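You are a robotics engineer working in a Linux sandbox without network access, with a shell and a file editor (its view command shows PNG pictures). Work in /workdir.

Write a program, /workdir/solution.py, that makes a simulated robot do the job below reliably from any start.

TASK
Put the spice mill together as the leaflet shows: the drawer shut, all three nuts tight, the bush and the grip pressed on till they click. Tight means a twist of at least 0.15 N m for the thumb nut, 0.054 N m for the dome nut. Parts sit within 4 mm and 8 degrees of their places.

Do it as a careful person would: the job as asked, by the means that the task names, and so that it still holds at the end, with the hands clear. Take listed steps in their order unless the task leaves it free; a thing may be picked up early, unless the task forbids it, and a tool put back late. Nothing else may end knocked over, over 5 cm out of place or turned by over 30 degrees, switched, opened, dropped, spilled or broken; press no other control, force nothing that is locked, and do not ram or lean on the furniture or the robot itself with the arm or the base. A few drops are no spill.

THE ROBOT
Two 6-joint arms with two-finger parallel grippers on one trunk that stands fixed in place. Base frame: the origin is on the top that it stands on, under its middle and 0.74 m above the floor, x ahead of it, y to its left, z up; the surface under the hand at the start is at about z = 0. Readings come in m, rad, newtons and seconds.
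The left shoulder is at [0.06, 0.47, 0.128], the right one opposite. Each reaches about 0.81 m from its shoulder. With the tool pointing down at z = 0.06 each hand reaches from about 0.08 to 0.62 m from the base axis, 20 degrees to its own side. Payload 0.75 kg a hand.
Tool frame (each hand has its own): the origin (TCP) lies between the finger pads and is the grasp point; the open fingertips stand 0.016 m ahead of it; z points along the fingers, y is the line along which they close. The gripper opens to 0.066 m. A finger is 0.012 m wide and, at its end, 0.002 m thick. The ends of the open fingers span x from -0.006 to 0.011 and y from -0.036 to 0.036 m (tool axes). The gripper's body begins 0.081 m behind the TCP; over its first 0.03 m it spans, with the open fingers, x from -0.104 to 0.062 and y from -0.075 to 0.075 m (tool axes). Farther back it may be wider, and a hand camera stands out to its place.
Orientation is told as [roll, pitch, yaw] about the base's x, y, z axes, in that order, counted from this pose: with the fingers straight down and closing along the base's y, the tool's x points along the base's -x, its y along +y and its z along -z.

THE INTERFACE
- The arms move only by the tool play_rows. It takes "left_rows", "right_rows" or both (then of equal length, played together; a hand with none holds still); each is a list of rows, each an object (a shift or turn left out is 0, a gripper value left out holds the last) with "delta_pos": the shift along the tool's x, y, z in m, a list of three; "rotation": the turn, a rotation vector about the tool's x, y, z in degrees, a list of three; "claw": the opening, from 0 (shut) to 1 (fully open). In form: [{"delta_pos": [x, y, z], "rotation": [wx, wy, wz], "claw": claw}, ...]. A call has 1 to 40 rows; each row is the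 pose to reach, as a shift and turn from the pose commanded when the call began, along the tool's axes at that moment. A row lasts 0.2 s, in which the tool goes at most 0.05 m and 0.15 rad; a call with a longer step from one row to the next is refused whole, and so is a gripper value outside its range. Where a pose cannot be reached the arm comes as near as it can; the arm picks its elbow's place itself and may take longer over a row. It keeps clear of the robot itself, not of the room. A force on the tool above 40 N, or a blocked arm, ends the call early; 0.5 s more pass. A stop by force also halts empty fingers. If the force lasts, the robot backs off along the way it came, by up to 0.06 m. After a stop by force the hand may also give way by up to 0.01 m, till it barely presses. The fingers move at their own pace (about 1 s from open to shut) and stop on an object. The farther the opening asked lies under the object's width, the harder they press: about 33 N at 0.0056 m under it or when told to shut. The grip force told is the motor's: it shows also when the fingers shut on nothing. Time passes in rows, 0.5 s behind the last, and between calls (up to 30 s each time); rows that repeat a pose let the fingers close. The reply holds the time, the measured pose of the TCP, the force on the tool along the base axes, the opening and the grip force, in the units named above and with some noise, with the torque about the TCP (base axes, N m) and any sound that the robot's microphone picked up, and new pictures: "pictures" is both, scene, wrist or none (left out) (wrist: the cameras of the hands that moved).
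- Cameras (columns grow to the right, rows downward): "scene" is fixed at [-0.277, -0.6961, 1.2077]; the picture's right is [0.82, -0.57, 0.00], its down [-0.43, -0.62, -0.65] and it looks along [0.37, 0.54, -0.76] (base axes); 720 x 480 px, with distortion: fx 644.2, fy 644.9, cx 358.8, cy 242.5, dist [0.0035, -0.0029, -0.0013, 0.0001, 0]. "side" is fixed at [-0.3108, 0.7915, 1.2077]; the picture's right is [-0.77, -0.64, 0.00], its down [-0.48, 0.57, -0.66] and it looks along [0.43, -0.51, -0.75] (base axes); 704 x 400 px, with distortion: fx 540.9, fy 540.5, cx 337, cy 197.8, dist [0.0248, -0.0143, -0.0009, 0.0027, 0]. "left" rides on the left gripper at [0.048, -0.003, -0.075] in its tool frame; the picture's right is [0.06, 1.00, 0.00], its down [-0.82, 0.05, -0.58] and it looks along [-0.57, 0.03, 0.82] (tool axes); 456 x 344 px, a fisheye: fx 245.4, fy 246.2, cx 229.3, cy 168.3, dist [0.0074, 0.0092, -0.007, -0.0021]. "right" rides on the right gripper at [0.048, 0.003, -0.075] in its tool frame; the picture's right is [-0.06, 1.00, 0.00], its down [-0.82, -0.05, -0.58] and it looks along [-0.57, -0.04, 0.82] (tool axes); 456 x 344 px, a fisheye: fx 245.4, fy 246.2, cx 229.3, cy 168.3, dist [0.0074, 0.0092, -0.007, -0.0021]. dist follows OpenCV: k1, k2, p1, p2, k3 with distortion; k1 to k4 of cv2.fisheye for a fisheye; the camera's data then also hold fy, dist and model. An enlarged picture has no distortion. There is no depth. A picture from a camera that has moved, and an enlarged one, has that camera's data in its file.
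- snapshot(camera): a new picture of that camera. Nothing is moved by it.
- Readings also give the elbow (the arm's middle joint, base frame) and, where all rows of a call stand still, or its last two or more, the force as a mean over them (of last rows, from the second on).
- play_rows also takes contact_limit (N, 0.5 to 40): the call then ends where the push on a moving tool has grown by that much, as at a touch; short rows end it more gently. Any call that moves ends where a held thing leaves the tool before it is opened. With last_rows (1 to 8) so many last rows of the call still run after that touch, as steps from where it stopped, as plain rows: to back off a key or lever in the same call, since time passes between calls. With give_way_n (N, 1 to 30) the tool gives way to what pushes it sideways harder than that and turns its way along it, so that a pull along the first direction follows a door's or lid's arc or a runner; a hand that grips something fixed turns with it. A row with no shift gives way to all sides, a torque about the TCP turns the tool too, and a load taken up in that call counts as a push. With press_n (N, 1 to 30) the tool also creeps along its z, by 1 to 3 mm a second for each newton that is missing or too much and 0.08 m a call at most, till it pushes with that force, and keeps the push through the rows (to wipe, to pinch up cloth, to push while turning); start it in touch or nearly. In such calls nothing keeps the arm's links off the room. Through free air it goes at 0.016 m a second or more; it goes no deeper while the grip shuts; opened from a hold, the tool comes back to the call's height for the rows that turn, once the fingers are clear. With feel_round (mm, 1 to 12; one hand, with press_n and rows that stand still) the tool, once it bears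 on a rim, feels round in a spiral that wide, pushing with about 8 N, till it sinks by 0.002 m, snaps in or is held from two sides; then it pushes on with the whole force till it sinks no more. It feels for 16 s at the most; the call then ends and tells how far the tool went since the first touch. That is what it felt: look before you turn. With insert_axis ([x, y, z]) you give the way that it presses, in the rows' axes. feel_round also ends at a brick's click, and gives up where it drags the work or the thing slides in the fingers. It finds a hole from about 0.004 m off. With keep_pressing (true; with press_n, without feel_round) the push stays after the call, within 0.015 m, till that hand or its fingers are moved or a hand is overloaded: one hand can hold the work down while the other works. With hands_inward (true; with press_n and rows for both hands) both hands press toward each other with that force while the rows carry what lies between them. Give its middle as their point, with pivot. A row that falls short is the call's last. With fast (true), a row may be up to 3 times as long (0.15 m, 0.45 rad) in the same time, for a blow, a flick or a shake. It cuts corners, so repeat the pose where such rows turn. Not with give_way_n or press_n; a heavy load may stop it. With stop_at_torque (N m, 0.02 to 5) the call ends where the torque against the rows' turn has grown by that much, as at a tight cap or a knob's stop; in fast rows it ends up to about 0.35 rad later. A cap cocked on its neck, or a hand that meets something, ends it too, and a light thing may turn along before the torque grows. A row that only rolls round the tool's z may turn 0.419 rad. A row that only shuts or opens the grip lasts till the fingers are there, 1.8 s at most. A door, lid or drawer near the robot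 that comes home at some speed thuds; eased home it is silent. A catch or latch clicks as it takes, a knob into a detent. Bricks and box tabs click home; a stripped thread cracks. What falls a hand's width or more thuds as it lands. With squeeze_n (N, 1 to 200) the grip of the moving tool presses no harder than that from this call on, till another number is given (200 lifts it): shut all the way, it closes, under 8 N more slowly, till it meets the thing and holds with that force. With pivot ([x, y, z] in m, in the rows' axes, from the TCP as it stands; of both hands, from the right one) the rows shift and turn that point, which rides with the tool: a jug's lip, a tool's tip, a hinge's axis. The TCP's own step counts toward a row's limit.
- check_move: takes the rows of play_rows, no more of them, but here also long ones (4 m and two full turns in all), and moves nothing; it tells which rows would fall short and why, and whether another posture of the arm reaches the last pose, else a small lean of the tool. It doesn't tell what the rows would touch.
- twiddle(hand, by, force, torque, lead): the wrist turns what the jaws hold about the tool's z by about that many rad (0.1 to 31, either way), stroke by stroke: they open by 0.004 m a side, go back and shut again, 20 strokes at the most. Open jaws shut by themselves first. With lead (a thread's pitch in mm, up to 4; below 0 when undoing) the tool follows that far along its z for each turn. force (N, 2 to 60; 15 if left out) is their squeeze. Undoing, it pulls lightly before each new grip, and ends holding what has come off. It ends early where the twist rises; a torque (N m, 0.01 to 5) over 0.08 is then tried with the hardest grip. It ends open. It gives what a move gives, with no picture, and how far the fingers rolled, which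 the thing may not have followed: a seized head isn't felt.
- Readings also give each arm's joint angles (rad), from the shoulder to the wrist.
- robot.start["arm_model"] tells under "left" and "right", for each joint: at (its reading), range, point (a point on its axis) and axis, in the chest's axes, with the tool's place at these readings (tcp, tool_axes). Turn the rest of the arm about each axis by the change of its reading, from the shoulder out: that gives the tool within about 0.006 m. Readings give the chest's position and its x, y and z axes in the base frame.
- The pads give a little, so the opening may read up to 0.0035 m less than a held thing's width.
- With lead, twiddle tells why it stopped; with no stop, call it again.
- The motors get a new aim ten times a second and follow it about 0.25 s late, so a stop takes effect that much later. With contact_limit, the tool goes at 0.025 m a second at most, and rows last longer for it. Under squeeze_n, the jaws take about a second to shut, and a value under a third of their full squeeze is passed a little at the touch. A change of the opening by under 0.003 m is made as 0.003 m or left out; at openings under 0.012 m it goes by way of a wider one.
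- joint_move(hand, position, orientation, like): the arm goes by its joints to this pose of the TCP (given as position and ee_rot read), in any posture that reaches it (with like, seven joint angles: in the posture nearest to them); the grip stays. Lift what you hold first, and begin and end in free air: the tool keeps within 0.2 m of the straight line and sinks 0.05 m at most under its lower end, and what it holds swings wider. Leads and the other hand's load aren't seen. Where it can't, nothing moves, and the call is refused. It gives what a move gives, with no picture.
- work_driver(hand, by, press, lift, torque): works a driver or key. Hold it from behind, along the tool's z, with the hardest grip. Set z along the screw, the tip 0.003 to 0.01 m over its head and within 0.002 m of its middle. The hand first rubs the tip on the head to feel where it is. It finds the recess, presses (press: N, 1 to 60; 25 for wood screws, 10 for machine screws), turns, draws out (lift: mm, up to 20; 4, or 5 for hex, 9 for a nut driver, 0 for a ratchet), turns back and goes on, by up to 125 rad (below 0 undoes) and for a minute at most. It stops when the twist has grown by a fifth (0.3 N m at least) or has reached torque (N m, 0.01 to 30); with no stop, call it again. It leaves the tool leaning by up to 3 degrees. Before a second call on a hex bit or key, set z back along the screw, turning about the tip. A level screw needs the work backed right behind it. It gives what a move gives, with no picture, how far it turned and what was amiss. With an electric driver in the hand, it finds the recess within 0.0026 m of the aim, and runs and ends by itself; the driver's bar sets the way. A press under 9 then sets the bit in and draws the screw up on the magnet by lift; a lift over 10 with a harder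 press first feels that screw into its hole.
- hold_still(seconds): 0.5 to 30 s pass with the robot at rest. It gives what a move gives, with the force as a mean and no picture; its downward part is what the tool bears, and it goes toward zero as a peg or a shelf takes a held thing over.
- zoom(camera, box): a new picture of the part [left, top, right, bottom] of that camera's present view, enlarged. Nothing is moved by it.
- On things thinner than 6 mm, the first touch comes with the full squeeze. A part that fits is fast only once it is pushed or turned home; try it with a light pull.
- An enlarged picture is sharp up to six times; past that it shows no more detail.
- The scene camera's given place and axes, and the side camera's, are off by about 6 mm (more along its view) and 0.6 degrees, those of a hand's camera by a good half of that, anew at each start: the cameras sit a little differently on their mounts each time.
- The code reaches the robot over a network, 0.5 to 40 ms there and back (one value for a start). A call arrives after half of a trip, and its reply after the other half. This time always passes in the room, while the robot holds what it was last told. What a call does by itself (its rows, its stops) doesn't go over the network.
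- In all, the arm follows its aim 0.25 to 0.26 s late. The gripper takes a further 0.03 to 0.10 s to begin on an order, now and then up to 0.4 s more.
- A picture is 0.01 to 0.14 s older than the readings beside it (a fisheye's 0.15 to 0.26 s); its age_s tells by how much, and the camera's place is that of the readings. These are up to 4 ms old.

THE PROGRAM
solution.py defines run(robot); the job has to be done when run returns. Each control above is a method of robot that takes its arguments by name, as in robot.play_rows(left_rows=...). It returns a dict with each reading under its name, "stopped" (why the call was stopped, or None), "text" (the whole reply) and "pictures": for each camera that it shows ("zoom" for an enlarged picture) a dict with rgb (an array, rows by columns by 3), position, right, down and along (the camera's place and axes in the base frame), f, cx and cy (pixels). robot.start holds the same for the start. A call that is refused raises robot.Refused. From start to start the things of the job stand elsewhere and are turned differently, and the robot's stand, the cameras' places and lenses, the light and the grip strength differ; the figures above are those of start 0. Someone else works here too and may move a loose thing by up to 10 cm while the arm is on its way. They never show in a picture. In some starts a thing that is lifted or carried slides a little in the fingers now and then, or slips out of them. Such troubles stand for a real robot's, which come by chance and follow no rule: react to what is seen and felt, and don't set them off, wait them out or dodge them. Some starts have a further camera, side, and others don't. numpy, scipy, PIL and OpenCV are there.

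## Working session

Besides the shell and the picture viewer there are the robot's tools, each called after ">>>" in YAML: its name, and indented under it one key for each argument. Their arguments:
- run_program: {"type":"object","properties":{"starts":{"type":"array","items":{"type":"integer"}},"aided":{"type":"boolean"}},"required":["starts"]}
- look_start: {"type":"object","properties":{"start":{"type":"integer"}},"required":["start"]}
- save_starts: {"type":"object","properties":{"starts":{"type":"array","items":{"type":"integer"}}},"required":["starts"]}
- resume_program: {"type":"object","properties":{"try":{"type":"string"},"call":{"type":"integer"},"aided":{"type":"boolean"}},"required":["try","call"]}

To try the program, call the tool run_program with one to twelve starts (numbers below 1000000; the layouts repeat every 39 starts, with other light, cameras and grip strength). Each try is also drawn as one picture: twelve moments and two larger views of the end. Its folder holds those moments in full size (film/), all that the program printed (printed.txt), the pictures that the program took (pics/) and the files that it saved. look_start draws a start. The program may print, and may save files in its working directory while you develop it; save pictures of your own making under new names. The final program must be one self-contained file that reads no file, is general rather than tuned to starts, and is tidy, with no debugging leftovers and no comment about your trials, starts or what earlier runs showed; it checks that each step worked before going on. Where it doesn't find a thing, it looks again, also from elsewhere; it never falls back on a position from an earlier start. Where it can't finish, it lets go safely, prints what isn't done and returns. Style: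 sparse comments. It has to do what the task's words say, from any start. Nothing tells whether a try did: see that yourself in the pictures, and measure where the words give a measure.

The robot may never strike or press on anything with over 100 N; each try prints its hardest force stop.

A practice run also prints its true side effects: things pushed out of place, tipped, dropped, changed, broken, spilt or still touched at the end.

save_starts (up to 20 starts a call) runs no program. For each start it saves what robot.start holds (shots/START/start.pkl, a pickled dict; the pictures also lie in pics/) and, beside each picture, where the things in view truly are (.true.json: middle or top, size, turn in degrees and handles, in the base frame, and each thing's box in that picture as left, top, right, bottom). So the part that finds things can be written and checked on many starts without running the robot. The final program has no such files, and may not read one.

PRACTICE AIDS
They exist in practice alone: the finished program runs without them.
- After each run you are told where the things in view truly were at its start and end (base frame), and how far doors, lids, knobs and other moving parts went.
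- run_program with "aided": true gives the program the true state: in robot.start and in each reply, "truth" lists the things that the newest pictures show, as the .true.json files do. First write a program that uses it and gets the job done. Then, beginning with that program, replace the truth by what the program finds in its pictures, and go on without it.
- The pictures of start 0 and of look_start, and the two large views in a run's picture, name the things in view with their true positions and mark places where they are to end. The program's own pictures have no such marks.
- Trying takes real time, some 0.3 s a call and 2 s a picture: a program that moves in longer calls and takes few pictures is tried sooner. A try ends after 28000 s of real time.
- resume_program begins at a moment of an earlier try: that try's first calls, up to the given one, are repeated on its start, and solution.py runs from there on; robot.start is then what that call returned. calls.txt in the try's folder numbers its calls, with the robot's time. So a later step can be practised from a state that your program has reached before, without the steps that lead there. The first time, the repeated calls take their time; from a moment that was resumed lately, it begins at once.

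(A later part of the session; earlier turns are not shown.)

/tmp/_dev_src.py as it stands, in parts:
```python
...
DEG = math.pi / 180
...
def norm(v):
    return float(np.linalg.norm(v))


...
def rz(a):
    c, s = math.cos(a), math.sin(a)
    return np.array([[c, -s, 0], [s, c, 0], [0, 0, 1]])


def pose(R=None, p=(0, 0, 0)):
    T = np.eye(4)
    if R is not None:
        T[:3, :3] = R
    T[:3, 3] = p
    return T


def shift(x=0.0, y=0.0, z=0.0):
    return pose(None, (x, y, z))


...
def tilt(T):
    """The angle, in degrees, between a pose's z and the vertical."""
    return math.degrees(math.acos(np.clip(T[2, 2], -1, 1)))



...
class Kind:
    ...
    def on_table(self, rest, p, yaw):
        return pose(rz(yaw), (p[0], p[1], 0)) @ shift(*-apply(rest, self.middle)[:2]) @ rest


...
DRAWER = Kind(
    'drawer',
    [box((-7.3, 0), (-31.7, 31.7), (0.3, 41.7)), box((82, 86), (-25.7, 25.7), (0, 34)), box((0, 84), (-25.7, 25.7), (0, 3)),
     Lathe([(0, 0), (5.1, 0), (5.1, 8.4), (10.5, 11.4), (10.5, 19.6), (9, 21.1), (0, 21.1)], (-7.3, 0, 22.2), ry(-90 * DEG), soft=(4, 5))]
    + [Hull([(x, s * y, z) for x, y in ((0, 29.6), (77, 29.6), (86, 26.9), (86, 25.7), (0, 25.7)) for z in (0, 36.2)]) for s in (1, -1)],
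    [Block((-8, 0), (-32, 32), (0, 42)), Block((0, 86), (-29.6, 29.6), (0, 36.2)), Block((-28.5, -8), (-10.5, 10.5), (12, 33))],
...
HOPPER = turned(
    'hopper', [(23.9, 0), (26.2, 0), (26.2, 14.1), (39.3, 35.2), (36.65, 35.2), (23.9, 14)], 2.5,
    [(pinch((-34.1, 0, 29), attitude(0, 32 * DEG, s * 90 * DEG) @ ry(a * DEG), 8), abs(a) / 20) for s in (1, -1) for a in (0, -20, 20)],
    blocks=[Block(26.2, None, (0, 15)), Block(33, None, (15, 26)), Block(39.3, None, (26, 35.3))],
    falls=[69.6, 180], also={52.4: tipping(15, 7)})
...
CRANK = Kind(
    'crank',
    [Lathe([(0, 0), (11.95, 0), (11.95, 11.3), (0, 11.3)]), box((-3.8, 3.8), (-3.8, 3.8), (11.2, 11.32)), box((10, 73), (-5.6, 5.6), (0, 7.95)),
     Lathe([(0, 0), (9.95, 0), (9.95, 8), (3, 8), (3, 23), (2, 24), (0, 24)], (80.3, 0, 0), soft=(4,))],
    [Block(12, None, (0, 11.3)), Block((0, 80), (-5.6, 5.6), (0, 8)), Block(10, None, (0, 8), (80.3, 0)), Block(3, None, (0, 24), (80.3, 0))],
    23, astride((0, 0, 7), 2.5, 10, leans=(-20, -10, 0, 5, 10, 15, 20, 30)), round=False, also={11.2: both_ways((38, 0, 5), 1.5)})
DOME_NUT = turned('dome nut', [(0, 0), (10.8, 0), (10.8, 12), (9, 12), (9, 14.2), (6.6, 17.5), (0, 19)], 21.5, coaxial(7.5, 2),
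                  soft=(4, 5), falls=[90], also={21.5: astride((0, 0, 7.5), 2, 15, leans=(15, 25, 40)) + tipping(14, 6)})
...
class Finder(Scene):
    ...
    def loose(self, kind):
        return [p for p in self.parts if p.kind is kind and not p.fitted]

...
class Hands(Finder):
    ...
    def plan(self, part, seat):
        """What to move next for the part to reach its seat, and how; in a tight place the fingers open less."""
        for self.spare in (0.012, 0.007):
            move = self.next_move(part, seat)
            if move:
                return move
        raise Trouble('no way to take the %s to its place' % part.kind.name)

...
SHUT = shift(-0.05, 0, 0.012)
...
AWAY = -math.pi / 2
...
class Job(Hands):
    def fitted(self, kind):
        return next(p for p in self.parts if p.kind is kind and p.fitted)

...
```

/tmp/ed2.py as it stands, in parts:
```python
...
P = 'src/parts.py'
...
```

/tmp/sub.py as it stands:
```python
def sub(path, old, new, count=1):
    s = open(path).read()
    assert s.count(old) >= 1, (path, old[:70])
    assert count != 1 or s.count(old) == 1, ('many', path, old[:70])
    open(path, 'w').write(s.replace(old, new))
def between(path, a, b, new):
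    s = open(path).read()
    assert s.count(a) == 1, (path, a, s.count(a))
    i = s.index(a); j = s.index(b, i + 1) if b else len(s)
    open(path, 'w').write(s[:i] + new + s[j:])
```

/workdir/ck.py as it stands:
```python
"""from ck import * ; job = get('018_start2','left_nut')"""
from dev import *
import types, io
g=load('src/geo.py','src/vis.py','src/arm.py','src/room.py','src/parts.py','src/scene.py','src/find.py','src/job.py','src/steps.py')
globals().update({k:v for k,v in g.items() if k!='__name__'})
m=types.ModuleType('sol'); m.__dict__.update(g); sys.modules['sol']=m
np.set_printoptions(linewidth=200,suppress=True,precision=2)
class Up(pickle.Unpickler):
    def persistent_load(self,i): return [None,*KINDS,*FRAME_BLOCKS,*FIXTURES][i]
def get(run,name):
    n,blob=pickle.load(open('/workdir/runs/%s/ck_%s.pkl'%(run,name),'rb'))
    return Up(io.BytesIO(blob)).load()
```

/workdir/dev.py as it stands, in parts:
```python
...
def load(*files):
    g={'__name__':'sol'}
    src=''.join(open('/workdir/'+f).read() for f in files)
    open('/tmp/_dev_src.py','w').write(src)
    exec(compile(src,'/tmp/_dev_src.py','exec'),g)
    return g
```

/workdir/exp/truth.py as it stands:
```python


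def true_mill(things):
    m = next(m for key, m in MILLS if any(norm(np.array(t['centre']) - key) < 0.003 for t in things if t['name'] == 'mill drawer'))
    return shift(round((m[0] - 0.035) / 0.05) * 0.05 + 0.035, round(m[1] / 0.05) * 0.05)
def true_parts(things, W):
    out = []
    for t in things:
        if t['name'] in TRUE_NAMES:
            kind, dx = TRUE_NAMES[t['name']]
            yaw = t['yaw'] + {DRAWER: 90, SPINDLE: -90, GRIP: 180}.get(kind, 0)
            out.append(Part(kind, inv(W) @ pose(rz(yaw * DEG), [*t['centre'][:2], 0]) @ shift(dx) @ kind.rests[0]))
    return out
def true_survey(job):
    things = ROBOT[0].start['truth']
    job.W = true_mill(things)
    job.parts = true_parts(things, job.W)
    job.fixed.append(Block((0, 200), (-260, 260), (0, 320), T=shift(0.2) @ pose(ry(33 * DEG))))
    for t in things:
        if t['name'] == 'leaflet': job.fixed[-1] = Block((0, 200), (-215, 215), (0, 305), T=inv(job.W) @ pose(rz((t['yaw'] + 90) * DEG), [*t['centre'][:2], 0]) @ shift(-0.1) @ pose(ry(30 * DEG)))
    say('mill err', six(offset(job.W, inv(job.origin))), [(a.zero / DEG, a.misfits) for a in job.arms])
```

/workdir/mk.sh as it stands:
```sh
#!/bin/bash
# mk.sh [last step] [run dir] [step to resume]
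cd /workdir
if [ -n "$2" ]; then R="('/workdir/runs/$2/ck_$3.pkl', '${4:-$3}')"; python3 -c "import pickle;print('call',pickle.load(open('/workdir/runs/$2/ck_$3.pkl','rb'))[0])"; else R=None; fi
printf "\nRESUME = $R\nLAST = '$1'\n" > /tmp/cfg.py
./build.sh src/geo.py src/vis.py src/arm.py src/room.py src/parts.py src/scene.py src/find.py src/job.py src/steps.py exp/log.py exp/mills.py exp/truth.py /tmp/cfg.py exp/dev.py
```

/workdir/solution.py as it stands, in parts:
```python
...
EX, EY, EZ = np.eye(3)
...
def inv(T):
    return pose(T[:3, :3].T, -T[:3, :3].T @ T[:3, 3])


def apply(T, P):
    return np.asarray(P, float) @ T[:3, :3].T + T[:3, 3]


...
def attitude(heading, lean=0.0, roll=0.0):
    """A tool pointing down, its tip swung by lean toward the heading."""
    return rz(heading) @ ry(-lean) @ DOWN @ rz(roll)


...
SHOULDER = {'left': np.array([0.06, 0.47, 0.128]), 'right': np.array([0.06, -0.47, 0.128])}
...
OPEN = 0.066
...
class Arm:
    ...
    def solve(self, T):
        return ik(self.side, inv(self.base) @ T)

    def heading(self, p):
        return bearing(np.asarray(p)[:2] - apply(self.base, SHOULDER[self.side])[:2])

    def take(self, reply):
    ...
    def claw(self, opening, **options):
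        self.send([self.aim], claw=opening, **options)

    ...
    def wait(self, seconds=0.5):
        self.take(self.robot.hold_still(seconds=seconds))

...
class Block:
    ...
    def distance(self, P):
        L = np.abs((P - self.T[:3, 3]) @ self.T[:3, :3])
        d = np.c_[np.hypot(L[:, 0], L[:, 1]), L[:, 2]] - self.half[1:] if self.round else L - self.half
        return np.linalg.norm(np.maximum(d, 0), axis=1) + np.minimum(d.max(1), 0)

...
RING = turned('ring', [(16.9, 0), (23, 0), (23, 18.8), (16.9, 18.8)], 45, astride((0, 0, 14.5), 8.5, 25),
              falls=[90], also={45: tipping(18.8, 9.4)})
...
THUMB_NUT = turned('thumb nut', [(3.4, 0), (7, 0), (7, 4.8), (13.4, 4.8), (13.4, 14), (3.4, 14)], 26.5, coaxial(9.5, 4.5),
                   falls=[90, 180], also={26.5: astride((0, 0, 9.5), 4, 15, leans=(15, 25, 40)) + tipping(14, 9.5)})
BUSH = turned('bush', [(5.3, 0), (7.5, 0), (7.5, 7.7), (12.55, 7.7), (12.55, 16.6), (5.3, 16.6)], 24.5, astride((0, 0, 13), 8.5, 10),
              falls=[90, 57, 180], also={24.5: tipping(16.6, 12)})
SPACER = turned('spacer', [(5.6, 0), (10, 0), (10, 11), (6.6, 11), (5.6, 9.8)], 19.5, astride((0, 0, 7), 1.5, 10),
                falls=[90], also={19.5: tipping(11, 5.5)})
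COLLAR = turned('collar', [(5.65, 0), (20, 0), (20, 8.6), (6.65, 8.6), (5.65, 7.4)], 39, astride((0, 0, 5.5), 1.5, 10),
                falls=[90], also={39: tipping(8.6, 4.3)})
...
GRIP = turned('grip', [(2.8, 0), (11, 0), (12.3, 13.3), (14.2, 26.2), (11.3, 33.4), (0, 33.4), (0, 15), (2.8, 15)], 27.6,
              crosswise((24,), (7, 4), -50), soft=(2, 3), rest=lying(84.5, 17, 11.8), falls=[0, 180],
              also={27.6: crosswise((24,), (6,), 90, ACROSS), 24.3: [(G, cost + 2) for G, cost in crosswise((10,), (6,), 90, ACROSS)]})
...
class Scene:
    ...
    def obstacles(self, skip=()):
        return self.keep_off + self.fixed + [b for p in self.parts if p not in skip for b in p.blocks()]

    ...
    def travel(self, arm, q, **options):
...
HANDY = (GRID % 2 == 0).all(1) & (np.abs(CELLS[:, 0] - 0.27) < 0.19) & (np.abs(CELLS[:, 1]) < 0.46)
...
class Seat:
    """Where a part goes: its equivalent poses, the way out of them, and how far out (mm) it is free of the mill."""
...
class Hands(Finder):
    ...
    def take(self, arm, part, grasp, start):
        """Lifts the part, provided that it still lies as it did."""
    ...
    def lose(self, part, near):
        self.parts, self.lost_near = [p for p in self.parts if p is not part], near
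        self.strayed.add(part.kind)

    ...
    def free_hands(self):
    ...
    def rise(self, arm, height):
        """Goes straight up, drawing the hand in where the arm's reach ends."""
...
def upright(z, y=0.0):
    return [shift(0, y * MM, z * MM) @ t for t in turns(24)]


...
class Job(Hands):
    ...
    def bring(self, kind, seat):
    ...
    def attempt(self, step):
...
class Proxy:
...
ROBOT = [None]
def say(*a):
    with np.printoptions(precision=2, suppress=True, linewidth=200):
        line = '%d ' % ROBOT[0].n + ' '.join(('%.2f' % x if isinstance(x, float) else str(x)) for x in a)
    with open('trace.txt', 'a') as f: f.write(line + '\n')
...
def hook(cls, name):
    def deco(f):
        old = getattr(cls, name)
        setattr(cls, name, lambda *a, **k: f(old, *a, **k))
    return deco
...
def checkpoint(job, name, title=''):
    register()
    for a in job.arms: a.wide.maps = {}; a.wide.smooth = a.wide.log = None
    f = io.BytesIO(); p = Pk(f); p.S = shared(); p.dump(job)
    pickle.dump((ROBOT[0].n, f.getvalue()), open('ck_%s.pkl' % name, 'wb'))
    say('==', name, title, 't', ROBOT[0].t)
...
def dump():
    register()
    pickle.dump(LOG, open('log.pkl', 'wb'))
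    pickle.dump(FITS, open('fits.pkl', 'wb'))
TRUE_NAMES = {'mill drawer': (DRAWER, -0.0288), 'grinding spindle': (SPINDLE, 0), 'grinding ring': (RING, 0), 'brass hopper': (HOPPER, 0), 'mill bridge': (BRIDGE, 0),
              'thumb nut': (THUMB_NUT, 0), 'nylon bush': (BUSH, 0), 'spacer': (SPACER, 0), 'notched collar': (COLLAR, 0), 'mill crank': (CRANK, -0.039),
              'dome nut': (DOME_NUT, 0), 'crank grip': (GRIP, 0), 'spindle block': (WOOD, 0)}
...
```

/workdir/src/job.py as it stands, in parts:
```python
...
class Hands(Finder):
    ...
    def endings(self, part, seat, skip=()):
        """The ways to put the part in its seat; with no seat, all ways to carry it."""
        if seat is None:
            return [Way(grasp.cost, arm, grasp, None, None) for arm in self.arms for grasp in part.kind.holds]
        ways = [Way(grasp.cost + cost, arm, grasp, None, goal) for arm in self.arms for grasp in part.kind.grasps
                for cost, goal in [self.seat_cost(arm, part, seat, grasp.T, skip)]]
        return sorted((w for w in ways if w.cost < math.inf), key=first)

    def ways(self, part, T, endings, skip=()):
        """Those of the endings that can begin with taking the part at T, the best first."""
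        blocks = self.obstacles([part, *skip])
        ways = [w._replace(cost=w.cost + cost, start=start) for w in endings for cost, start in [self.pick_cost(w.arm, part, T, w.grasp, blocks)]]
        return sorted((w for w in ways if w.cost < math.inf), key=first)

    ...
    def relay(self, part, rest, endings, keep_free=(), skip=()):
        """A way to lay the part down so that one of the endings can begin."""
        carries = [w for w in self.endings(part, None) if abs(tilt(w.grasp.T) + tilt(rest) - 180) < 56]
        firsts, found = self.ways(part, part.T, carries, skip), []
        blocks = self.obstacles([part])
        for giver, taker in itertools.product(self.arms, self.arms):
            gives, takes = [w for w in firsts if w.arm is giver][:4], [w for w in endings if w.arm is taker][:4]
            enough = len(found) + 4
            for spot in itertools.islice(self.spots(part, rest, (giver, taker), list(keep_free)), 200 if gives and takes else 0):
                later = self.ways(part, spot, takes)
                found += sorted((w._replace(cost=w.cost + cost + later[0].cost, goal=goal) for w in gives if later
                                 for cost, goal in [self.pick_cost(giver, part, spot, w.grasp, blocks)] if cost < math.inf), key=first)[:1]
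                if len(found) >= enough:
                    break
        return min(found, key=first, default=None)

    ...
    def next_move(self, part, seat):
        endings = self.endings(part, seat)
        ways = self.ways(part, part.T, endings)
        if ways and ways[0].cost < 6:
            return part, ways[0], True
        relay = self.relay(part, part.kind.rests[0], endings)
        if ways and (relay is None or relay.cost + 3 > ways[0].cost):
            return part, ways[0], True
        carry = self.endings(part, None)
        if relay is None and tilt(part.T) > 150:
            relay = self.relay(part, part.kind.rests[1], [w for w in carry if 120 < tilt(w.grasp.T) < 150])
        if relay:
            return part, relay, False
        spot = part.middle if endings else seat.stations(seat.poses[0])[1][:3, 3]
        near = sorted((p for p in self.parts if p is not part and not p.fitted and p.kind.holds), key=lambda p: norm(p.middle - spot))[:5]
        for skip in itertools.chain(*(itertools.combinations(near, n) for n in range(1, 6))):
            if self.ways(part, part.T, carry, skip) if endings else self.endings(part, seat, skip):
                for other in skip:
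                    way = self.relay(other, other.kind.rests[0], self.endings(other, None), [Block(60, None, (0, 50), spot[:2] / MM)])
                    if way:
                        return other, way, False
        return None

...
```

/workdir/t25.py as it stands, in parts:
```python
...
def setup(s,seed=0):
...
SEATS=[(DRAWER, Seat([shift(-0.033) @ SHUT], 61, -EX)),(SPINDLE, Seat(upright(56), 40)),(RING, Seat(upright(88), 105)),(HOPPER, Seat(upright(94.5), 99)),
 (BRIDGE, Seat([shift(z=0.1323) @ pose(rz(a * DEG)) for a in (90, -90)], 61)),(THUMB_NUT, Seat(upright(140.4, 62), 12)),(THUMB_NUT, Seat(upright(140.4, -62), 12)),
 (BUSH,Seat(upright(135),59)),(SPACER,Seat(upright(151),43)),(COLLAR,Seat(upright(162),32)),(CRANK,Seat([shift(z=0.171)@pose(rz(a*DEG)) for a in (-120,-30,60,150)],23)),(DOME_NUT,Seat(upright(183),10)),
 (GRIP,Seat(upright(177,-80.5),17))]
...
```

```bash
cd /workdir; cat > t60.py <<'EOF'
"""offline plans for toppled parts"""
from t25 import *
def one(s):
    out=[]; t0=time.process_time(); rng=np.random.default_rng(s)
    job=setup(s)
    for kind,seat in SEATS:
        part=min(job.loose(kind), key=lambda p: norm(p.middle - 5 * seat.poses[0][:3, 3])); p0=part.middle
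        for rest in kind.rests[1:]:
            part.T=kind.on_table(rest,p0,rng.random()*6.28); txt='%s%.0f'%(kind.name[:2],tilt(rest))
            try:
                for k in range(6):
                    p,w,final=job.plan(part,seat); p.T=w.goal
                    txt+=':%s%s%.0f'%('' if p is part else '['+p.kind.name[:3]+']',w.arm.side[0].upper(),w.cost)
                    if final: break
            except Trouble as e: txt+=':FAIL'
            out.append(txt)
        part.T=seat.poses[0]; part.fitted=True
        if kind is DRAWER: part.T=SHUT
        if kind is DOME_NUT: job.fitted(CRANK).T=shift(z=0.171)@pose(rz(AWAY))
    return '%d %.0fs '%(s,time.process_time()-t0)+' '.join(out)
if __name__=='__main__':
    with mp.Pool(2) as P:
        for r in P.imap(one,[int(a) for a in sys.argv[1:]]): print(r,flush=True)
EOF
OMP_NUM_THREADS=1 timeout 560 python3 t60.py 0 2 7 12 20 25
```

```text
0 110s ri90:R4 ho70:L6 ho180:[bri]L2:[bri]R1:[bri]R1:[bri]R1:[bri]R1:[bri]R1 th90:[cra]R1:[spa]R0:[cra]R1:[cra]R1:[cra]R1:[cra]R1 th180:R10:L5:L0 th90:R5:R0 th180:R10:L5:R0 bu90:R9:R1 bu57:R2 bu180:R10:L6:R1 sp90:R7:L1 co90:R8:R1 do90:R11:R6 gr0:R1 gr180:R5:L1
2 165s ri90:L2 ho70:L1 ho180:[thu]L1:[thu]L1:[gri]L5:[bri]L2:[bri]L2:[col]R0 th90:[thu]L0:[spa]R0:[cra]R1:[col]R0:[bus]R0:[bus]L0 th180:L10:R5:L0 th90:[gri]L1:[gri]L1:[gri]L1:[gri]L1:[gri]L1:[gri]L1 th180:L9:R5:L0 bu90:[spa]R0:[spa]R0:[spa]R0:[spa]R0:[spa]R0:[spa]R0 bu57:L4:L0 bu180:R9:L5:L0 sp90:R5:L0 co90:L4 do90:R5:L0 gr0:R1 gr180:R4:R1
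7 96s ri90:L5 ho70:L1 ho180:[bri]L2:[bri]R1:[bri]R1:[bri]R1:[bri]R1:[bri]R1 th90:L7:R1 th180:L10:L6:R1 th90:R5:R0 th180:L10:L5:R0 bu90:R6:R0 bu57:R1 bu180:R10:L5:R0 sp90:R5:R0 co90:R5 do90:[gri]R1:[gri]L1:[gri]L1:[gri]L1:[gri]L1:[gri]L1 gr0:R1 gr180:L5:R1
12 175s ri90:L4:R0 ho70:[cra]R1:[thu]R1:[thu]L0:[thu]L0:[thu]L0:[thu]L0 ho180:[thu]L0:[thu]L0:[thu]L0:[thu]L0:[thu]L0:[thu]L0 th90:L5:R0 th180:L9:R5:R0 th90:R6:R0 th180:R9:R5:R0 bu90:R6:R0 bu57:R0 bu180:R9:R5:R0 sp90:[gri]R2:[col]R0:[cra]R1:[cra]R1:[cra]R1:[cra]R1 co90:R10:R0 do90:[gri]L1:[gri]R1:[gri]R1:[gri]R1:[gri]R1:[gri]R1 gr0:R1 gr180:L5:R1
20 121s ri90:[col]L0:[col]L0:[col]L0:[col]L0:[col]L0:[col]L0 ho70:L2 ho180:[bri]L1:[col]L0:[col]L0:[col]L0:[col]L0:[col]L0 th90:[bus]R1:[thu]L0:[gri]R1:[gri]R1:[gri]R1:[gri]R1 th180:L10:L5:L0 th90:L5:L0 th180:L10:R5:L0 bu90:R5:L0 bu57:L3 bu180:L10:R5:L0 sp90:L5:L0 co90:L4 do90:L6:L0 gr0:R1 gr180:R5:L1
25 118s ri90:L8:R0 ho70:L0 ho180:[bri]L2:[thu]L0:[thu]L0:[thu]L0:[thu]L0:[thu]L0 th90:L6:L0 th180:L10:R6:L1 th90:R5:R0 th180:R9:L5:R0 bu90:R5:L0 bu57:R1 bu180:R9:L5:L0 sp90:R6:L0 co90:R3 do90:R8:L2 gr0:L1 gr180:R4:R1
```

```bash
cd /workdir; cat > /tmp/ed3.py <<'EOF'
exec(open('/tmp/sub.py').read())
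J = 'src/job.py'
sub(J, '''        if relay is None and tilt(part.T) > 150:
''', '''        if relay is None and abs(tilt(part.T) - tilt(part.kind.rests[0])) > 30 and len(part.kind.rests) > 1:
''')
EOF
python3 /tmp/ed3.py; cat > t61.py <<'EOF'
from t25 import *
job=setup(7)
part=job.loose(HOPPER)[0]; part.T=HOPPER.on_table(HOPPER.rests[2],part.middle,0)
job.parts=[part]
carry=job.endings(part,None)
for w in job.ways(part,part.T,carry): print(w.arm.side,w.cost,180-tilt(w.grasp.T),w.grasp.T[:3,2])
side=HOPPER.on_table(HOPPER.rests[1],part.middle,0)
for a in range(0,360,45):
    T=HOPPER.on_table(HOPPER.rests[1],part.middle,a*DEG)
    print(a,[(w.arm.side[0],round(w.cost),round(180-tilt(w.grasp.T))) for w in job.ways(part,T,carry)])
EOF
OMP_NUM_THREADS=1 python3 t61.py
```

```text
left 4.008695824178383 145.0 [0.57 0.   0.82]
left 4.009327414668495 140.0 [0.64 0.   0.77]
left 4.009920797201182 135.0 [0.71 0.   0.71]
right 4.54733506076417 135.0 [-0.71  0.    0.71]
right 4.66078298713353 130.0 [-0.77  0.    0.64]
right 4.909597630399133 125.0 [-0.82  0.    0.57]
left 5.1643507272895 135.0 [-0.71  0.    0.71]
right 5.5182862023172685 135.0 [0.71 0.   0.71]
left 5.63419211018795 130.0 [-0.77  0.    0.64]
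left 5.837533672936905 125.0 [-0.82  0.    0.57]
right 7.07863988907513 140.0 [0.64 0.   0.77]
0 [('l', 0, 32), ('l', 1, 32), ('l', 1, 37), ('l', 1, 37), ('l', 1, 37), ('l', 2, 37), ('l', 4, 70), ('l', 4, 90), ('l', 4, 90), ('l', 4, 110), ('l', 5, 110), ('l', 6, 135)]
45 [('l', 0, 32), ('l', 1, 37), ('l', 2, 37), ('l', 2, 32), ('l', 3, 37), ('l', 4, 70), ('l', 4, 90), ('l', 4, 110), ('l', 5, 90), ('l', 6, 110), ('r', 6, 110), ('r', 6, 110)]
90 [('l', 1, 32), ('l', 2, 37), ('l', 3, 32), ('l', 4, 37), ('l', 4, 70), ('l', 4, 37), ('l', 4, 90), ('l', 4, 110), ('r', 4, 110), ('l', 7, 90), ('l', 7, 110), ('r', 8, 110)]
135 [('l', 1, 32), ('l', 2, 37), ('l', 4, 37), ('l', 4, 70), ('l', 4, 90), ('l', 4, 110), ('l', 4, 37), ('l', 6, 90), ('l', 7, 110), ('r', 8, 110), ('r', 8, 110)]
180 [('l', 0, 32), ('l', 1, 37), ('l', 2, 37), ('l', 2, 32), ('l', 3, 37), ('l', 4, 70), ('l', 4, 37), ('l', 4, 90), ('l', 4, 110), ('l', 5, 90), ('l', 6, 110), ('l', 6, 135)]
225 [('l', 0, 32), ('l', 0, 32), ('l', 1, 37), ('l', 1, 37), ('l', 1, 37), ('l', 1, 37), ('r', 3, 37), ('r', 3, 37), ('l', 4, 70), ('l', 4, 90), ('l', 4, 90), ('l', 5, 110), ('l', 5, 110), ('l', 7, 135)]
270 [('l', 0, 32), ('l', 0, 32), ('l', 1, 37), ('l', 1, 37), ('l', 1, 37), ('l', 1, 37), ('r', 4, 32), ('r', 4, 32), ('l', 5, 90), ('r', 5, 37), ('r', 5, 37), ('l', 6, 70), ('l', 6, 110)]
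315 [('l', 0, 32), ('l', 0, 32), ('l', 1, 37), ('l', 1, 37), ('l', 1, 37), ('l', 1, 37), ('r', 3, 37), ('l', 4, 90), ('r', 5, 37), ('l', 5, 110), ('l', 5, 70), ('l', 6, 90)]
```

```bash
cd /workdir; sed -i 's/tilt(rest) - 180) < 56/tilt(rest) - 180) < 66/' src/job.py; OMP_NUM_THREADS=1 timeout 570 python3 t60.py 0 2 7 12 20 25
```

```text
0 64s ri90:R4 ho70:L6 ho180:L6:L0 th90:R13:L4:L0 th180:R10:L5:L0 th90:R5:R0 th180:R10:L5:R0 bu90:R9:R1 bu57:R2 bu180:R10:L6:R1 sp90:R6:L1 co90:R8:R1 do90:R11:R6 gr0:R1 gr180:R5:L1
2 61s ri90:L2 ho70:L1 ho180:L6:R4 th90:L14:R5:L0 th180:L10:R5:L0 th90:R7:L0 th180:R10:L5:L0 bu90:R9:L5:L0 bu57:L4:L0 bu180:R9:L5:L0 sp90:L4:L0 co90:L6:L0 do90:R5:L0 gr0:R1 gr180:R5:L1
7 45s ri90:L5 ho70:L1 ho180:L6:R1 th90:L7:R1 th180:L10:L6:R1 th90:R5:R0 th180:L10:L5:R0 bu90:R6:R0 bu57:R1 bu180:R10:L5:R0 sp90:R5:R0 co90:R5 do90:R9:L5:R0 gr0:R0 gr180:R6:R1
12 54s ri90:L4:R0 ho70:L5:L1:R0 ho180:L6:R1 th90:R12:R4:R0 th180:R13:L5:R0 th90:R6:R0 th180:R10:R5:R0 bu90:R6:R0 bu57:R0 bu180:R10:L5:R0 sp90:R8:R4:R0 co90:R7:R0 do90:R8:R4:R0 gr0:R0 gr180:R7:R2
20 53s ri90:L6:L2 ho70:L2 ho180:L6:R4 th90:L10:L4:L0 th180:R10:L5:L0 th90:R10:L0 th180:R10:R5:L0 bu90:R13:L5:L0 bu57:L6 bu180:R11:R5:L0 sp90:L5:L0 co90:L6 do90:L6:L0 gr0:R1 gr180:R5:R1
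25 55s ri90:L8:R0 ho70:L0 ho180:L6:R1 th90:L5:L0 th180:L10:R6:L1 th90:R5:R0 th180:R9:L5:R0 bu90:R5:L0 bu57:R1 bu180:R9:L5:L0 sp90:R6:L0 co90:R3 do90:R8:L2 gr0:L1 gr180:R4:R1
```

```bash
cd /workdir; cat > exp/drop.py <<'EOF'


DROPS = [(THUMB_NUT, Seat(upright(140.4, 62), 12)), (BUSH, Seat(upright(135), 59)), (SPACER, Seat(upright(151), 43)), (DOME_NUT, Seat(upright(183), 10)),
         (GRIP, Seat(upright(177, -80.5), 17)), (HOPPER, Seat(upright(94.5), 99)), (COLLAR, Seat(upright(162), 32)), (RING, Seat(upright(88), 105))]
def truths(job, kind):
    for t in ROBOT[0].truth or []:
        if TRUE_NAMES.get(t['name'], [0])[0] is kind: say('  TRUE', t['name'], apply(inv(job.W), t['centre']) * 1000, 'tilt', t['tilt'])
@hook(Finder, 'identify')
def _(old, self, arm, P, least):
    p = old(self, arm, P, least)
    if p and p.kind in self.strayed: say('  FOUND', p.kind.name, p.middle * 1000, 'tilt', tilt(p.T)); truths(self, p.kind)
    return p
@hook(Finder, 'sight')
def _(old, self, arm, p):
    ok = old(self, arm, p)
    if p.kind in self.strayed: say('  SEEN', ok, p.middle * 1000, 'tilt', tilt(p.T)); truths(self, p.kind)
    return ok
def run(robot):
    ROBOT[0] = robot = Proxy(robot)
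    try:
        job = Job(robot); job.attempt(job.settle_in); job.attempt(job.survey)
        for n, (kind, seat) in enumerate(DROPS):
            checkpoint(job, 'd%d' % n, kind.name)
            try:
                part = job.loose(kind)[0]
                ways = job.ways(part, part.T, job.endings(part, None))
                if not ways or not job.take(ways[0].arm, part, ways[0].grasp, ways[0].start): continue
                arm = ways[0].arm
                P = job.cells[HANDY & job.clean]
                room = np.min([b.distance(P) for b in job.obstacles([part])], 0) - 0.3 * np.abs(np.linalg.norm(P[:, :2] - apply(arm.base, SHOULDER[arm.side])[:2], axis=1) - 0.3)
                p = P[room.argmax()]
                job.travel(arm, arm.solve(pose(attitude(arm.heading(p), 60 * DEG), p + 0.1 * EZ)))
                arm.claw(OPEN); arm.held = None; job.lose(part, p); arm.wait(2); job.rise(arm, 0.1)
                say('DROPPED', kind.name, p * 1000)
                job.attempt(lambda: job.bring(kind, seat))
                say('HELD', kind.name); truths(job, kind)
                job.free_hands()
            except Exception:
                say('FAILED', traceback.format_exc()[-300:]); job.lost_near = None; job.free_hands()
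    except Exception:
        say('FAILED', traceback.format_exc()[-700:])
    dump()
EOF
./mk.sh x; cat build.sh; cat exp/drop.py >> solution.py; python3 -c "import ast;ast.parse(open('solution.py').read())"
```

```text
#!/bin/bash
cat "$@" > /workdir/solution.py
python3 -m py_compile /workdir/solution.py
```

>>> run_program:
  starts: [41,46]
  aided: true

```text
start 41: the program ran to its end; ended at 567 s after 435 calls; force stops 0; side effects: none; picture: runs/033_start41/film.png
truly, at the start (base frame, m): mill drawer middle [0.07, 0.189, 0.021], turned 162.0 degrees; grinding spindle middle [0.171, 0.335, 0.01], turned -41.0 degrees; grinding ring middle [0.423, 0.445, 0.01], turned -176.0 degrees; brass hopper middle [0.395, 0.211, 0.018], turned -148.0 degrees; mill bridge middle [0.277, 0.413, 0.006], turned -68.0 degrees; spacer middle [0.284, -0.02, 0.006], turned -45.0 degrees; notched collar middle [0.43, -0.03, 0.005], turned -30.0 degrees; mill crank middle [0.13, 0.006, 0.012], turned 45.0 degrees; thumb nut middle [0.201, 0.231, 0.007], turned 101.0 degrees; thumb nut middle [0.363, 0.053, 0.007], turned 32.0 degrees; nylon bush middle [0.351, -0.052, 0.009], turned -8.0 degrees; dome nut middle [0.159, -0.249, 0.01], turned -153.0 degrees; crank grip middle [0.29, 0.045, 0.013], turned -127.0 degrees; spindle block middle [0.395, 0.35, 0.011], turned -90.0 degrees; leaflet middle [0.594, 0.015, 0.133], turned -84.0 degrees
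truly, at the end (base frame, m): mill drawer middle [0.07, 0.189, 0.021], turned 162.0 degrees; grinding spindle middle [0.171, 0.335, 0.01], turned -41.0 degrees; grinding ring middle [0.419, 0.448, 0.01], turned -174.0 degrees; brass hopper middle [0.42, 0.238, 0.018], turned -164.0 degrees; mill bridge middle [0.277, 0.413, 0.006], turned -68.0 degrees; spacer middle [0.223, -0.009, 0.006], turned -47.0 degrees; notched collar middle [0.358, -0.243, 0.005], turned -44.0 degrees; mill crank middle [0.13, 0.006, 0.012], turned 45.0 degrees; thumb nut middle [0.241, 0.3, 0.007], turned -16.0 degrees; thumb nut middle [0.363, 0.053, 0.007], turned 32.0 degrees; nylon bush middle [0.27, -0.182, 0.009], turned -16.0 degrees; dome nut middle [0.18, -0.153, 0.01], turned -119.0 degrees; crank grip middle [0.091, 0.062, 0.013], turned 25.0 degrees; spindle block middle [0.395, 0.35, 0.011], turned -90.0 degrees; split peas jar middle [0.665, 0.8, 0.09], turned -85.0 degrees

start 46: the program ran to its end; ended at 493 s after 398 calls; force stops 0; side effects: none; picture: runs/033_start46/film.png
truly, at the start (base frame, m): mill drawer middle [0.276, 0.06, 0.021], turned 91.0 degrees; grinding spindle middle [0.425, 0.046, 0.01], turned 78.0 degrees; grinding ring middle [0.158, 0.02, 0.01], turned -21.0 degrees; brass hopper middle [0.133, 0.235, 0.018], turned 27.0 degrees; mill bridge middle [0.325, 0.415, 0.006], turned 15.0 degrees; spacer middle [0.328, -0.393, 0.006], turned 37.0 degrees; notched collar middle [0.221, -0.197, 0.005], turned -158.0 degrees; mill crank middle [0.461, -0.102, 0.012], turned 122.0 degrees; thumb nut middle [0.206, -0.056, 0.007], turned -7.0 degrees; thumb nut middle [0.14, -0.091, 0.007], turned -21.0 degrees; nylon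 bush middle [0.253, -0.285, 0.009], turned -97.0 degrees; dome nut middle [0.325, -0.293, 0.01], turned 128.0 degrees; crank grip middle [0.068, -0.287, 0.013], turned 24.0 degrees; spindle block middle [0.445, 0.1, 0.011], turned -90.0 degrees; leaflet middle [0.657, -0.21, 0.133], turned -79.0 degrees
truly, at the end (base frame, m): mill drawer middle [0.276, 0.06, 0.021], turned 91.0 degrees; grinding spindle middle [0.425, 0.046, 0.01], turned 78.0 degrees; grinding ring middle [0.42, -0.274, 0.01], turned -84.0 degrees; brass hopper middle [0.119, 0.148, 0.018], turned 29.0 degrees; mill bridge middle [0.325, 0.415, 0.006], turned 15.0 degrees; spacer middle [0.388, -0.451, 0.006], turned 38.0 degrees; notched collar middle [0.212, -0.241, 0.005], turned -140.0 degrees; mill crank middle [0.461, -0.102, 0.012], turned 122.0 degrees; thumb nut middle [0.092, -0.181, 0.007], turned -165.0 degrees; thumb nut middle [0.14, -0.091, 0.007], turned -21.0 degrees; nylon bush middle [0.421, -0.363, 0.009], turned -123.0 degrees; dome nut middle [0.328, -0.272, 0.01], turned 97.0 degrees; crank grip middle [0.332, -0.366, 0.013], turned -110.0 degrees; leaflet middle [0.657, -0.21, 0.133], turned -79.0 degrees; spindle block middle [0.445, 0.1, 0.011], turned -90.0 degrees
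```

```bash
cd /workdir; for s in 41 46; do echo "--- $s"; grep -E 'DROPPED|FOUND|SEEN|TRUE|HELD|FAILED|TROUBLE|plan|hold\?\?|STOP|heard' runs/033_start$s/trace.txt | cut -c1-130; done
```

```text
--- 41
227 FAILED un
239   TRUE thumb nut [-44. 150.   7.] -16.00 0 [0.0, 0.014] 
254 FAILED un
269   TRUE nylon bush [ -15. -332.    9.] -16.00 0 [0.0, 0.017] 
281 FAILED  or not job.take(ways[0].arm, part, ways[0].grasp, ways[0].start): continue
300 FAILED un
315   TRUE dome nut [-105. -303.   10.] -119.00 0 [0.0, 0.019] 
331 FAILED un
342   TRUE crank grip [-194.  -88.   13.] 25.00 85 [-0.006, 0.032] 
359 FAILED un
375   TRUE brass hopper [135.  88.  18.] -164.00 0 [0.0, 0.035] 
392 FAILED un
406   TRUE notched collar [  73. -393.    5.] -44.00 0 [0.0, 0.009] 
420 FAILED un
432   TRUE grinding ring [134. 298.  10.] -174.00 0 [0.0, 0.019] 
--- 46
195 FAILED un
211   TRUE thumb nut [-243.  -81.    7.] -165.00 0 [0.0, 0.014] 
223 FAILED un
238   TRUE nylon bush [  86. -263.    9.] -123.00 0 [0.0, 0.017] 
249 FAILED un
263   TRUE spacer [  53. -351.    6.] 38.00 0 [0.0, 0.011] 
278 FAILED un
292   TRUE dome nut [  -7. -172.   10.] 97.00 0 [0.0, 0.019] 
305 FAILED un
319   TRUE crank grip [  -3. -266.   13.] -110.00 85 [-0.006, 0.032] 
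329 FAILED un
342   TRUE brass hopper [-216.  248.   18.] 29.00 0 [0.0, 0.035] 
358 FAILED un
375   TRUE notched collar [-123. -141.    5.] -140.00 0 [0.0, 0.009] 
384 FAILED un
398   TRUE grinding ring [  85. -174.   10.] -84.00 0 [0.0, 0.019] 
```

```bash
cd /workdir; grep -A9 'FAILED' runs/033_start41/trace.txt | head -44 | cut -c1-160
```

```text
227 FAILED un
    job.travel(arm, arm.solve(pose(attitude(arm.heading(p), 60 * DEG), p + 0.1 * EZ)))
    ~~~~~~~~~~^^^^^^^^^^^^^^^^^^^^^^^^^^^^^^^^^^^^^^^^^^^^^^^^^^^^^^^^^^^^^^^^^^^^^^^^
  File "solution.py", line 1056, in travel
    raise Trouble('a pose is out of reach')
sol.Trouble: a pose is out of reach

232   settle True 0 [ 0.9  -1.43  0.7 ] -> [ 0.9  -1.43  0.7  -0.28 -0.19  0.2 ]
234   feed 2 left 0.89 [-0.65 -0.31 -0.11 -0.03 -0.17 -0.06] F [-3.8  6.7 21.6]
239   TRUE thumb nut [-44. 150.   7.] -16.00 0 [0.0, 0.014] 
--
254 FAILED un
    job.travel(arm, arm.solve(pose(attitude(arm.heading(p), 60 * DEG), p + 0.1 * EZ)))
    ~~~~~~~~~~^^^^^^^^^^^^^^^^^^^^^^^^^^^^^^^^^^^^^^^^^^^^^^^^^^^^^^^^^^^^^^^^^^^^^^^^
  File "solution.py", line 1056, in travel
    raise Trouble('a pose is out of reach')
sol.Trouble: a pose is out of reach

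262   settle True 0 [0.28 0.05 0.34] -> [ 0.28  0.05  0.34 -0.18 -0.12  0.18]
264   feed 2 left 0.74 [ 1.22 -0.06 -0.26  0.1  -0.56 -0.25] F [-1.9 -2.2 14.1]
269   TRUE nylon bush [ -15. -332.    9.] -16.00 0 [0.0, 0.017] 
--
281 FAILED  or not job.take(ways[0].arm, part, ways[0].grasp, ways[0].start): continue
                       ~~~~~~~~^^^^^^^^^^^^^^^^^^^^^^^^^^^^^^^^^^^^^^^^^^^^^^^^^
  File "solution.py", line 1651, in take
    raise Trouble('the fingers missed the %s' % kind.name)
sol.Trouble: the fingers missed the spacer

287 == d3 dome nut t 392.00
291   sight dome nut 0.33 0.39 [1.35 1.25 0.01] 0.01
293   settle True 0 [0.43 0.9  0.74] -> [ 0.43  0.9   0.74  0.47 -0.28 -0.08]
298   settle True 4 [-0.28  0.15 -2.58] -> [-0.07  0.27  0.44  0.5  -0.13  0.26]
300 FAILED un
    job.travel(arm, arm.solve(pose(attitude(arm.heading(p), 60 * DEG), p + 0.1 * EZ)))
    ~~~~~~~~~~^^^^^^^^^^^^^^^^^^^^^^^^^^^^^^^^^^^^^^^^^^^^^^^^^^^^^^^^^^^^^^^^^^^^^^^^
  File "solution.py", line 1056, in travel
    raise Trouble('a pose is out of reach')
sol.Trouble: a pose is out of reach

308   settle True 0 [-0.66  0.83  0.3 ] -> [-0.66  0.83  0.3   0.15 -0.12  0.27]
310   feed 2 left 0.71 [ 0.8  -0.51 -0.29  0.08 -0.01 -0.3 ] F [-2.5 -3.2 17.4]
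315   TRUE dome nut [-105. -303.   10.] -119.00 0 [0.0, 0.019] 
--
331 FAILED un
```

```bash
cd /workdir; awk '$1>=269 && $1<=287' runs/033_start41/trace.txt | cut -c1-170; cat > t62.py <<'EOF'
from ck import *
L=pickle.load(open('runs/033_start41/log.pkl','rb'))
for e in L:
    if 270<=e['n']<=283 and e['tag']=='move': print(e['n'],e['side'],e['T'][:3,3]*1000,e['f'],round(e['opening']*1000,1),e['stopped'],round(180-tilt(e['T'])))
EOF
python3 t62.py
```

```text
269   TRUE nylon bush [ -15. -332.    9.] -16.00 0 [0.0, 0.017] 
269        mine [ -14.64 -330.46    8.04]
269 == d2 spacer t 367.30
273   sight spacer 0.38 0.41 [ 0.97 -0.06  0.04] 0.01
275   settle True 0 [ 0.   -1.   -1.15] -> [ 0.   -1.   -1.15  0.09  0.08 -0.16]
277   settle True 1 [-0.46 -0.2  -1.86] -> [-0.56 -0.47 -0.17  0.07  0.08 -0.17]
281 FAILED  or not job.take(ways[0].arm, part, ways[0].grasp, ways[0].start): continue
287 == d3 dome nut t 392.00
270 right [ -25.02 -626.95  269.28] [ 0.3 -0.6 -2.6] 33.0 None 0
271 left [  -2.49 -169.17   74.2 ] [-2.5  5.5 -0.9] 66.1 None 10
274 left [  -2.4  -171.23   74.41] [-2.4  5.3 -0.1] 31.1 None 10
275 left [  -0.84 -169.71   33.76] [ 0.4 -0.7  2.2] 31.1 None 10
276 left [  -0.38 -170.51   20.45] [ 0.8 -0.9  1.9] 31.1 None 10
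277 left [  -0.28 -170.25   18.76] [ 0.6 -0.8  1.5] 31.1 None 10
278 left [  -1.08 -170.23   17.74] [-2.1  1.8  3.8] 0.0 None 10
279 left [  12.93 -163.57   17.46] [2.6 1.3 7.3] 30.5 None 10
280 left [  -1.16 -170.32   31.37] [ 0.4 -0.2 -2.5] 31.1 None 10
281 left [  -1.97 -170.64   85.82] [ 0.2 -0.2 -2.4] 31.1 None 10
282 left [  -2.25 -170.94   86.24] [ 0.9 -0.9 -1.6] 31.1 None 10
283 left [  -2.06 -170.55   86.84] [-0.7  1.7 -2.1] 40.9 None 10
```

```bash
cd /workdir; cat > t62.py <<'EOF'
from ck import *
L=pickle.load(open('runs/033_start41/log.pkl','rb'))
for e in L:
    if 277<=e['n']<=280 and e['tag']=='call': print(e['n'],e['name'],e['args'],'|'.join(l for l in e['text'].split('\n') if 'right' not in l)[:520])
    if 277<=e['n']<=280 and e['tag']=='move': print(e['sent'],e['read'])
EOF
python3 t62.py; sed -n 276,281p runs/033_start41/calls.txt | cut -c1-200
```

```text
277 play_rows {} t: 381.9|left_position: [0.2854, -0.0197, 0.0159]|left_ee_rot: [0.023, -0.173, -1.216]|left_contact_force: [0.6, -0.8, 1.5]|left_torque: [0.05, 0.07, 0.01]|left_opening: 0.0311|left_gripper_force: 0.1|left_joint angles: [1.143, 0.649, 0.0, 1.326, -0.012, 0.993, -0.066]|left_elbow: [0.1549, 0.2621, 0.3311]|left joints allow a turn about the tool's z of: [2.967, -3.142]|chest position: [0.0, -0.0, 0.1281]|chest axes: [[1.0, 0.0, 0.0], [0.0, 1.0, 0.0], [0.0, 0.0, 1.0]]
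[ 1.14  0.65  1.32 -0.01  0.99 -0.06] [ 1.14  0.65  1.33 -0.01  0.99 -0.07]
278 play_rows {'squeeze_n': 200} t: 383.0|left_position: [0.2846, -0.0197, 0.0149]|left_ee_rot: [0.026, -0.169, -1.218]|left_contact_force: [-2.1, 1.8, 3.8]|left_mean force: [-0.72, 1.49, 2.53]|left_torque: [-0.04, 0.02, 0.03]|left_opening: 0.0|left_gripper_force: 25.1|left_joint angles: [1.145, 0.651, 0.0, 1.326, -0.016, 0.993, -0.065]|left_elbow: [0.1549, 0.261, 0.3299]|left joints allow a turn about the tool's z of: [2.967, -3.142]|chest position: [0.0, -0.0, 0.1281]|chest axes: [[1.0, 0.0, 0.0], [0.0, 1.0, 0.0], [0.0, 0.0, 1.0]]
[ 1.14  0.65  1.32 -0.01  0.99 -0.06] [ 1.15  0.65  1.33 -0.02  0.99 -0.06]
279 play_rows {} t: 384.2|left_position: [0.2986, -0.013, 0.0147]|left_ee_rot: [0.031, -0.169, -1.204]|left_contact_force: [2.6, 1.3, 7.3]|left_mean force: [0.47, 3.81, 6.99]|left_torque: [0.09, 0.18, -0.03]|left_opening: 0.0305|left_gripper_force: 0.1|left_joint angles: [1.119, 0.651, 0.0, 1.326, -0.019, 0.993, -0.075]|left_elbow: [0.1599, 0.2641, 0.331]|left joints allow a turn about the tool's z of: [2.967, -3.142]|chest position: [0.0, -0.0, 0.1281]|chest axes: [[1.0, 0.0, 0.0001], [0.0, 1.0, 0.0], [-0.0001, 0.0, 1.0]]
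[ 1.14  0.65  1.32 -0.01  0.99 -0.06] [ 1.12  0.65  1.33 -0.02  0.99 -0.07]
280 play_rows {} t: 385.4|left_position: [0.2845, -0.0199, 0.0285]|left_ee_rot: [0.019, -0.166, -1.213]|left_contact_force: [0.4, -0.2, -2.5]|left_torque: [-0.08, -0.05, 0.03]|left_opening: 0.0311|left_gripper_force: 0.0|left_joint angles: [1.143, 0.635, 0.0, 1.306, -0.009, 1.033, -0.065]|left_elbow: [0.1539, 0.2642, 0.3341]|left joints allow a turn about the tool's z of: [2.967, -3.142]|chest position: [0.0, -0.0, 0.1281]|chest axes: [[1.0, 0.0, 0.0], [0.0, 1.0, 0.0], [0.0, 0.0, 1.0]]
[ 1.15  0.6   1.29 -0.01  1.03 -0.06] [ 1.14  0.63  1.31 -0.01  1.03 -0.06]
276 380.9 s play_rows
277 381.9 s play_rows
278 383.0 s play_rows
279 384.2 s play_rows
280 385.4 s play_rows
281 386.7 s play_rows
```

```bash
cd /workdir; python3 - <<'EOF'
exec(open('/tmp/sub.py').read())
sub('exp/drop.py', "axis=1) - 0.3)", "axis=1) - 0.44)")
sub('exp/drop.py', "job.travel(arm, arm.solve(pose(attitude(arm.heading(p), 60 * DEG), p + 0.1 * EZ)))",
 "job.travel(arm, next(q for lean in (60, 55, 50, 45, 40, 30, 20) for q in [arm.solve(pose(attitude(arm.heading(p), lean * DEG), p + 0.1 * EZ))] if q is not None))")
EOF
./mk.sh x; cat exp/drop.py >> solution.py
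```

```text
(no output)
```

>>> run_program:
  starts: [46,58]
  aided: true

```text
start 46: the program ran to its end; ended at 899 s after 660 calls; force stops 1, the hardest at 50 N; side effects: none; picture: runs/034_start46/film.png
truly, at the start (base frame, m): mill drawer middle [0.276, 0.06, 0.021], turned 91.0 degrees; grinding spindle middle [0.425, 0.046, 0.01], turned 78.0 degrees; grinding ring middle [0.158, 0.02, 0.01], turned -21.0 degrees; brass hopper middle [0.133, 0.235, 0.018], turned 27.0 degrees; mill bridge middle [0.325, 0.415, 0.006], turned 15.0 degrees; spacer middle [0.328, -0.393, 0.006], turned 37.0 degrees; notched collar middle [0.221, -0.197, 0.005], turned -158.0 degrees; mill crank middle [0.461, -0.102, 0.012], turned 122.0 degrees; thumb nut middle [0.206, -0.056, 0.007], turned -7.0 degrees; thumb nut middle [0.14, -0.091, 0.007], turned -21.0 degrees; nylon bush middle [0.253, -0.285, 0.009], turned -97.0 degrees; dome nut middle [0.325, -0.293, 0.01], turned 128.0 degrees; crank grip middle [0.068, -0.287, 0.013], turned 24.0 degrees; spindle block middle [0.445, 0.1, 0.011], turned -90.0 degrees; leaflet middle [0.657, -0.21, 0.133], turned -79.0 degrees
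truly, at the end (base frame, m): mill drawer middle [0.296, 0.106, 0.021], turned 90.0 degrees; grinding spindle middle [0.425, 0.046, 0.01], turned 78.0 degrees; grinding ring middle [0.271, -0.273, 0.01], turned -132.0 degrees; brass hopper middle [0.391, 0.297, 0.018], turned 109.0 degrees; mill bridge middle [0.325, 0.415, 0.006], turned 15.0 degrees; spacer middle [0.089, -0.093, 0.006], turned -14.0 degrees; notched collar middle [0.09, 0.156, 0.019], turned 90.0 degrees; mill crank middle [0.461, -0.102, 0.012], turned 122.0 degrees; thumb nut middle [0.47, -0.327, 0.007], turned 33.0 degrees; thumb nut middle [0.091, -0.185, 0.007], turned 104.0 degrees; nylon bush middle [0.419, -0.45, 0.009], turned -3.0 degrees; dome nut middle [0.358, -0.3, 0.01], turned 149.0 degrees; crank grip middle [0.332, -0.39, 0.013], turned -48.0 degrees; leaflet middle [0.657, -0.21, 0.133], turned -79.0 degrees; spindle block middle [0.445, 0.1, 0.011], turned -90.0 degrees

start 58: the program ran to its end; ended at 1246 s after 965 calls; force stops 0; side effects: none; picture: runs/034_start58/film.png
truly, at the start (base frame, m): mill drawer middle [0.117, 0.174, 0.021], turned 114.0 degrees; grinding spindle middle [0.244, 0.067, 0.01], turned 103.0 degrees; grinding ring middle [0.238, 0.244, 0.01], turned -83.0 degrees; brass hopper middle [0.371, 0.375, 0.018], turned -164.0 degrees; mill bridge middle [0.172, 0.377, 0.006], turned -92.0 degrees; spacer middle [0.111, 0.055, 0.006], turned -106.0 degrees; notched collar middle [0.139, -0.088, 0.005], turned -92.0 degrees; mill crank middle [0.449, 0.003, 0.012], turned 141.0 degrees; thumb nut middle [0.369, 0.07, 0.007], turned -151.0 degrees; thumb nut middle [0.323, -0.39, 0.007], turned -104.0 degrees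; nylon bush middle [0.035, -0.229, 0.009], turned 62.0 degrees; dome nut middle [0.394, -0.318, 0.01], turned 162.0 degrees; crank grip middle [0.391, -0.174, 0.013], turned 95.0 degrees; spindle block middle [0.395, 0.15, 0.011], turned -90.0 degrees; leaflet middle [0.627, 0.006, 0.133], turned -93.0 degrees
truly, at the end (base frame, m): mill drawer middle [0.117, 0.174, 0.021], turned 114.0 degrees; grinding spindle middle [0.244, 0.067, 0.01], turned 103.0 degrees; grinding ring middle [0.461, 0.323, 0.01], turned 57.0 degrees; brass hopper middle [0.431, 0.44, 0.018], turned 174.0 degrees; mill bridge middle [0.172, 0.377, 0.006], turned -92.0 degrees; spacer middle [0.025, 0.086, 0.006], turned -109.0 degrees; notched collar middle [0.151, -0.186, 0.005], turned -172.0 degrees; mill crank middle [0.449, 0.003, 0.012], turned 141.0 degrees; thumb nut middle [0.368, 0.264, 0.007], turned 123.0 degrees; thumb nut middle [0.464, -0.455, 0.007], turned -135.0 degrees; nylon bush middle [0.27, -0.216, 0.009], turned -45.0 degrees; dome nut middle [0.415, -0.368, 0.01], turned -147.0 degrees; crank grip middle [0.36, -0.277, 0.013], turned -109.0 degrees; spindle block middle [0.395, 0.15, 0.011], turned -90.0 degrees; split peas jar middle [0.665, 0.6, 0.09], turned -85.0 degrees; leaflet middle [0.627, 0.006, 0.133], turned -93.0 degrees
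```

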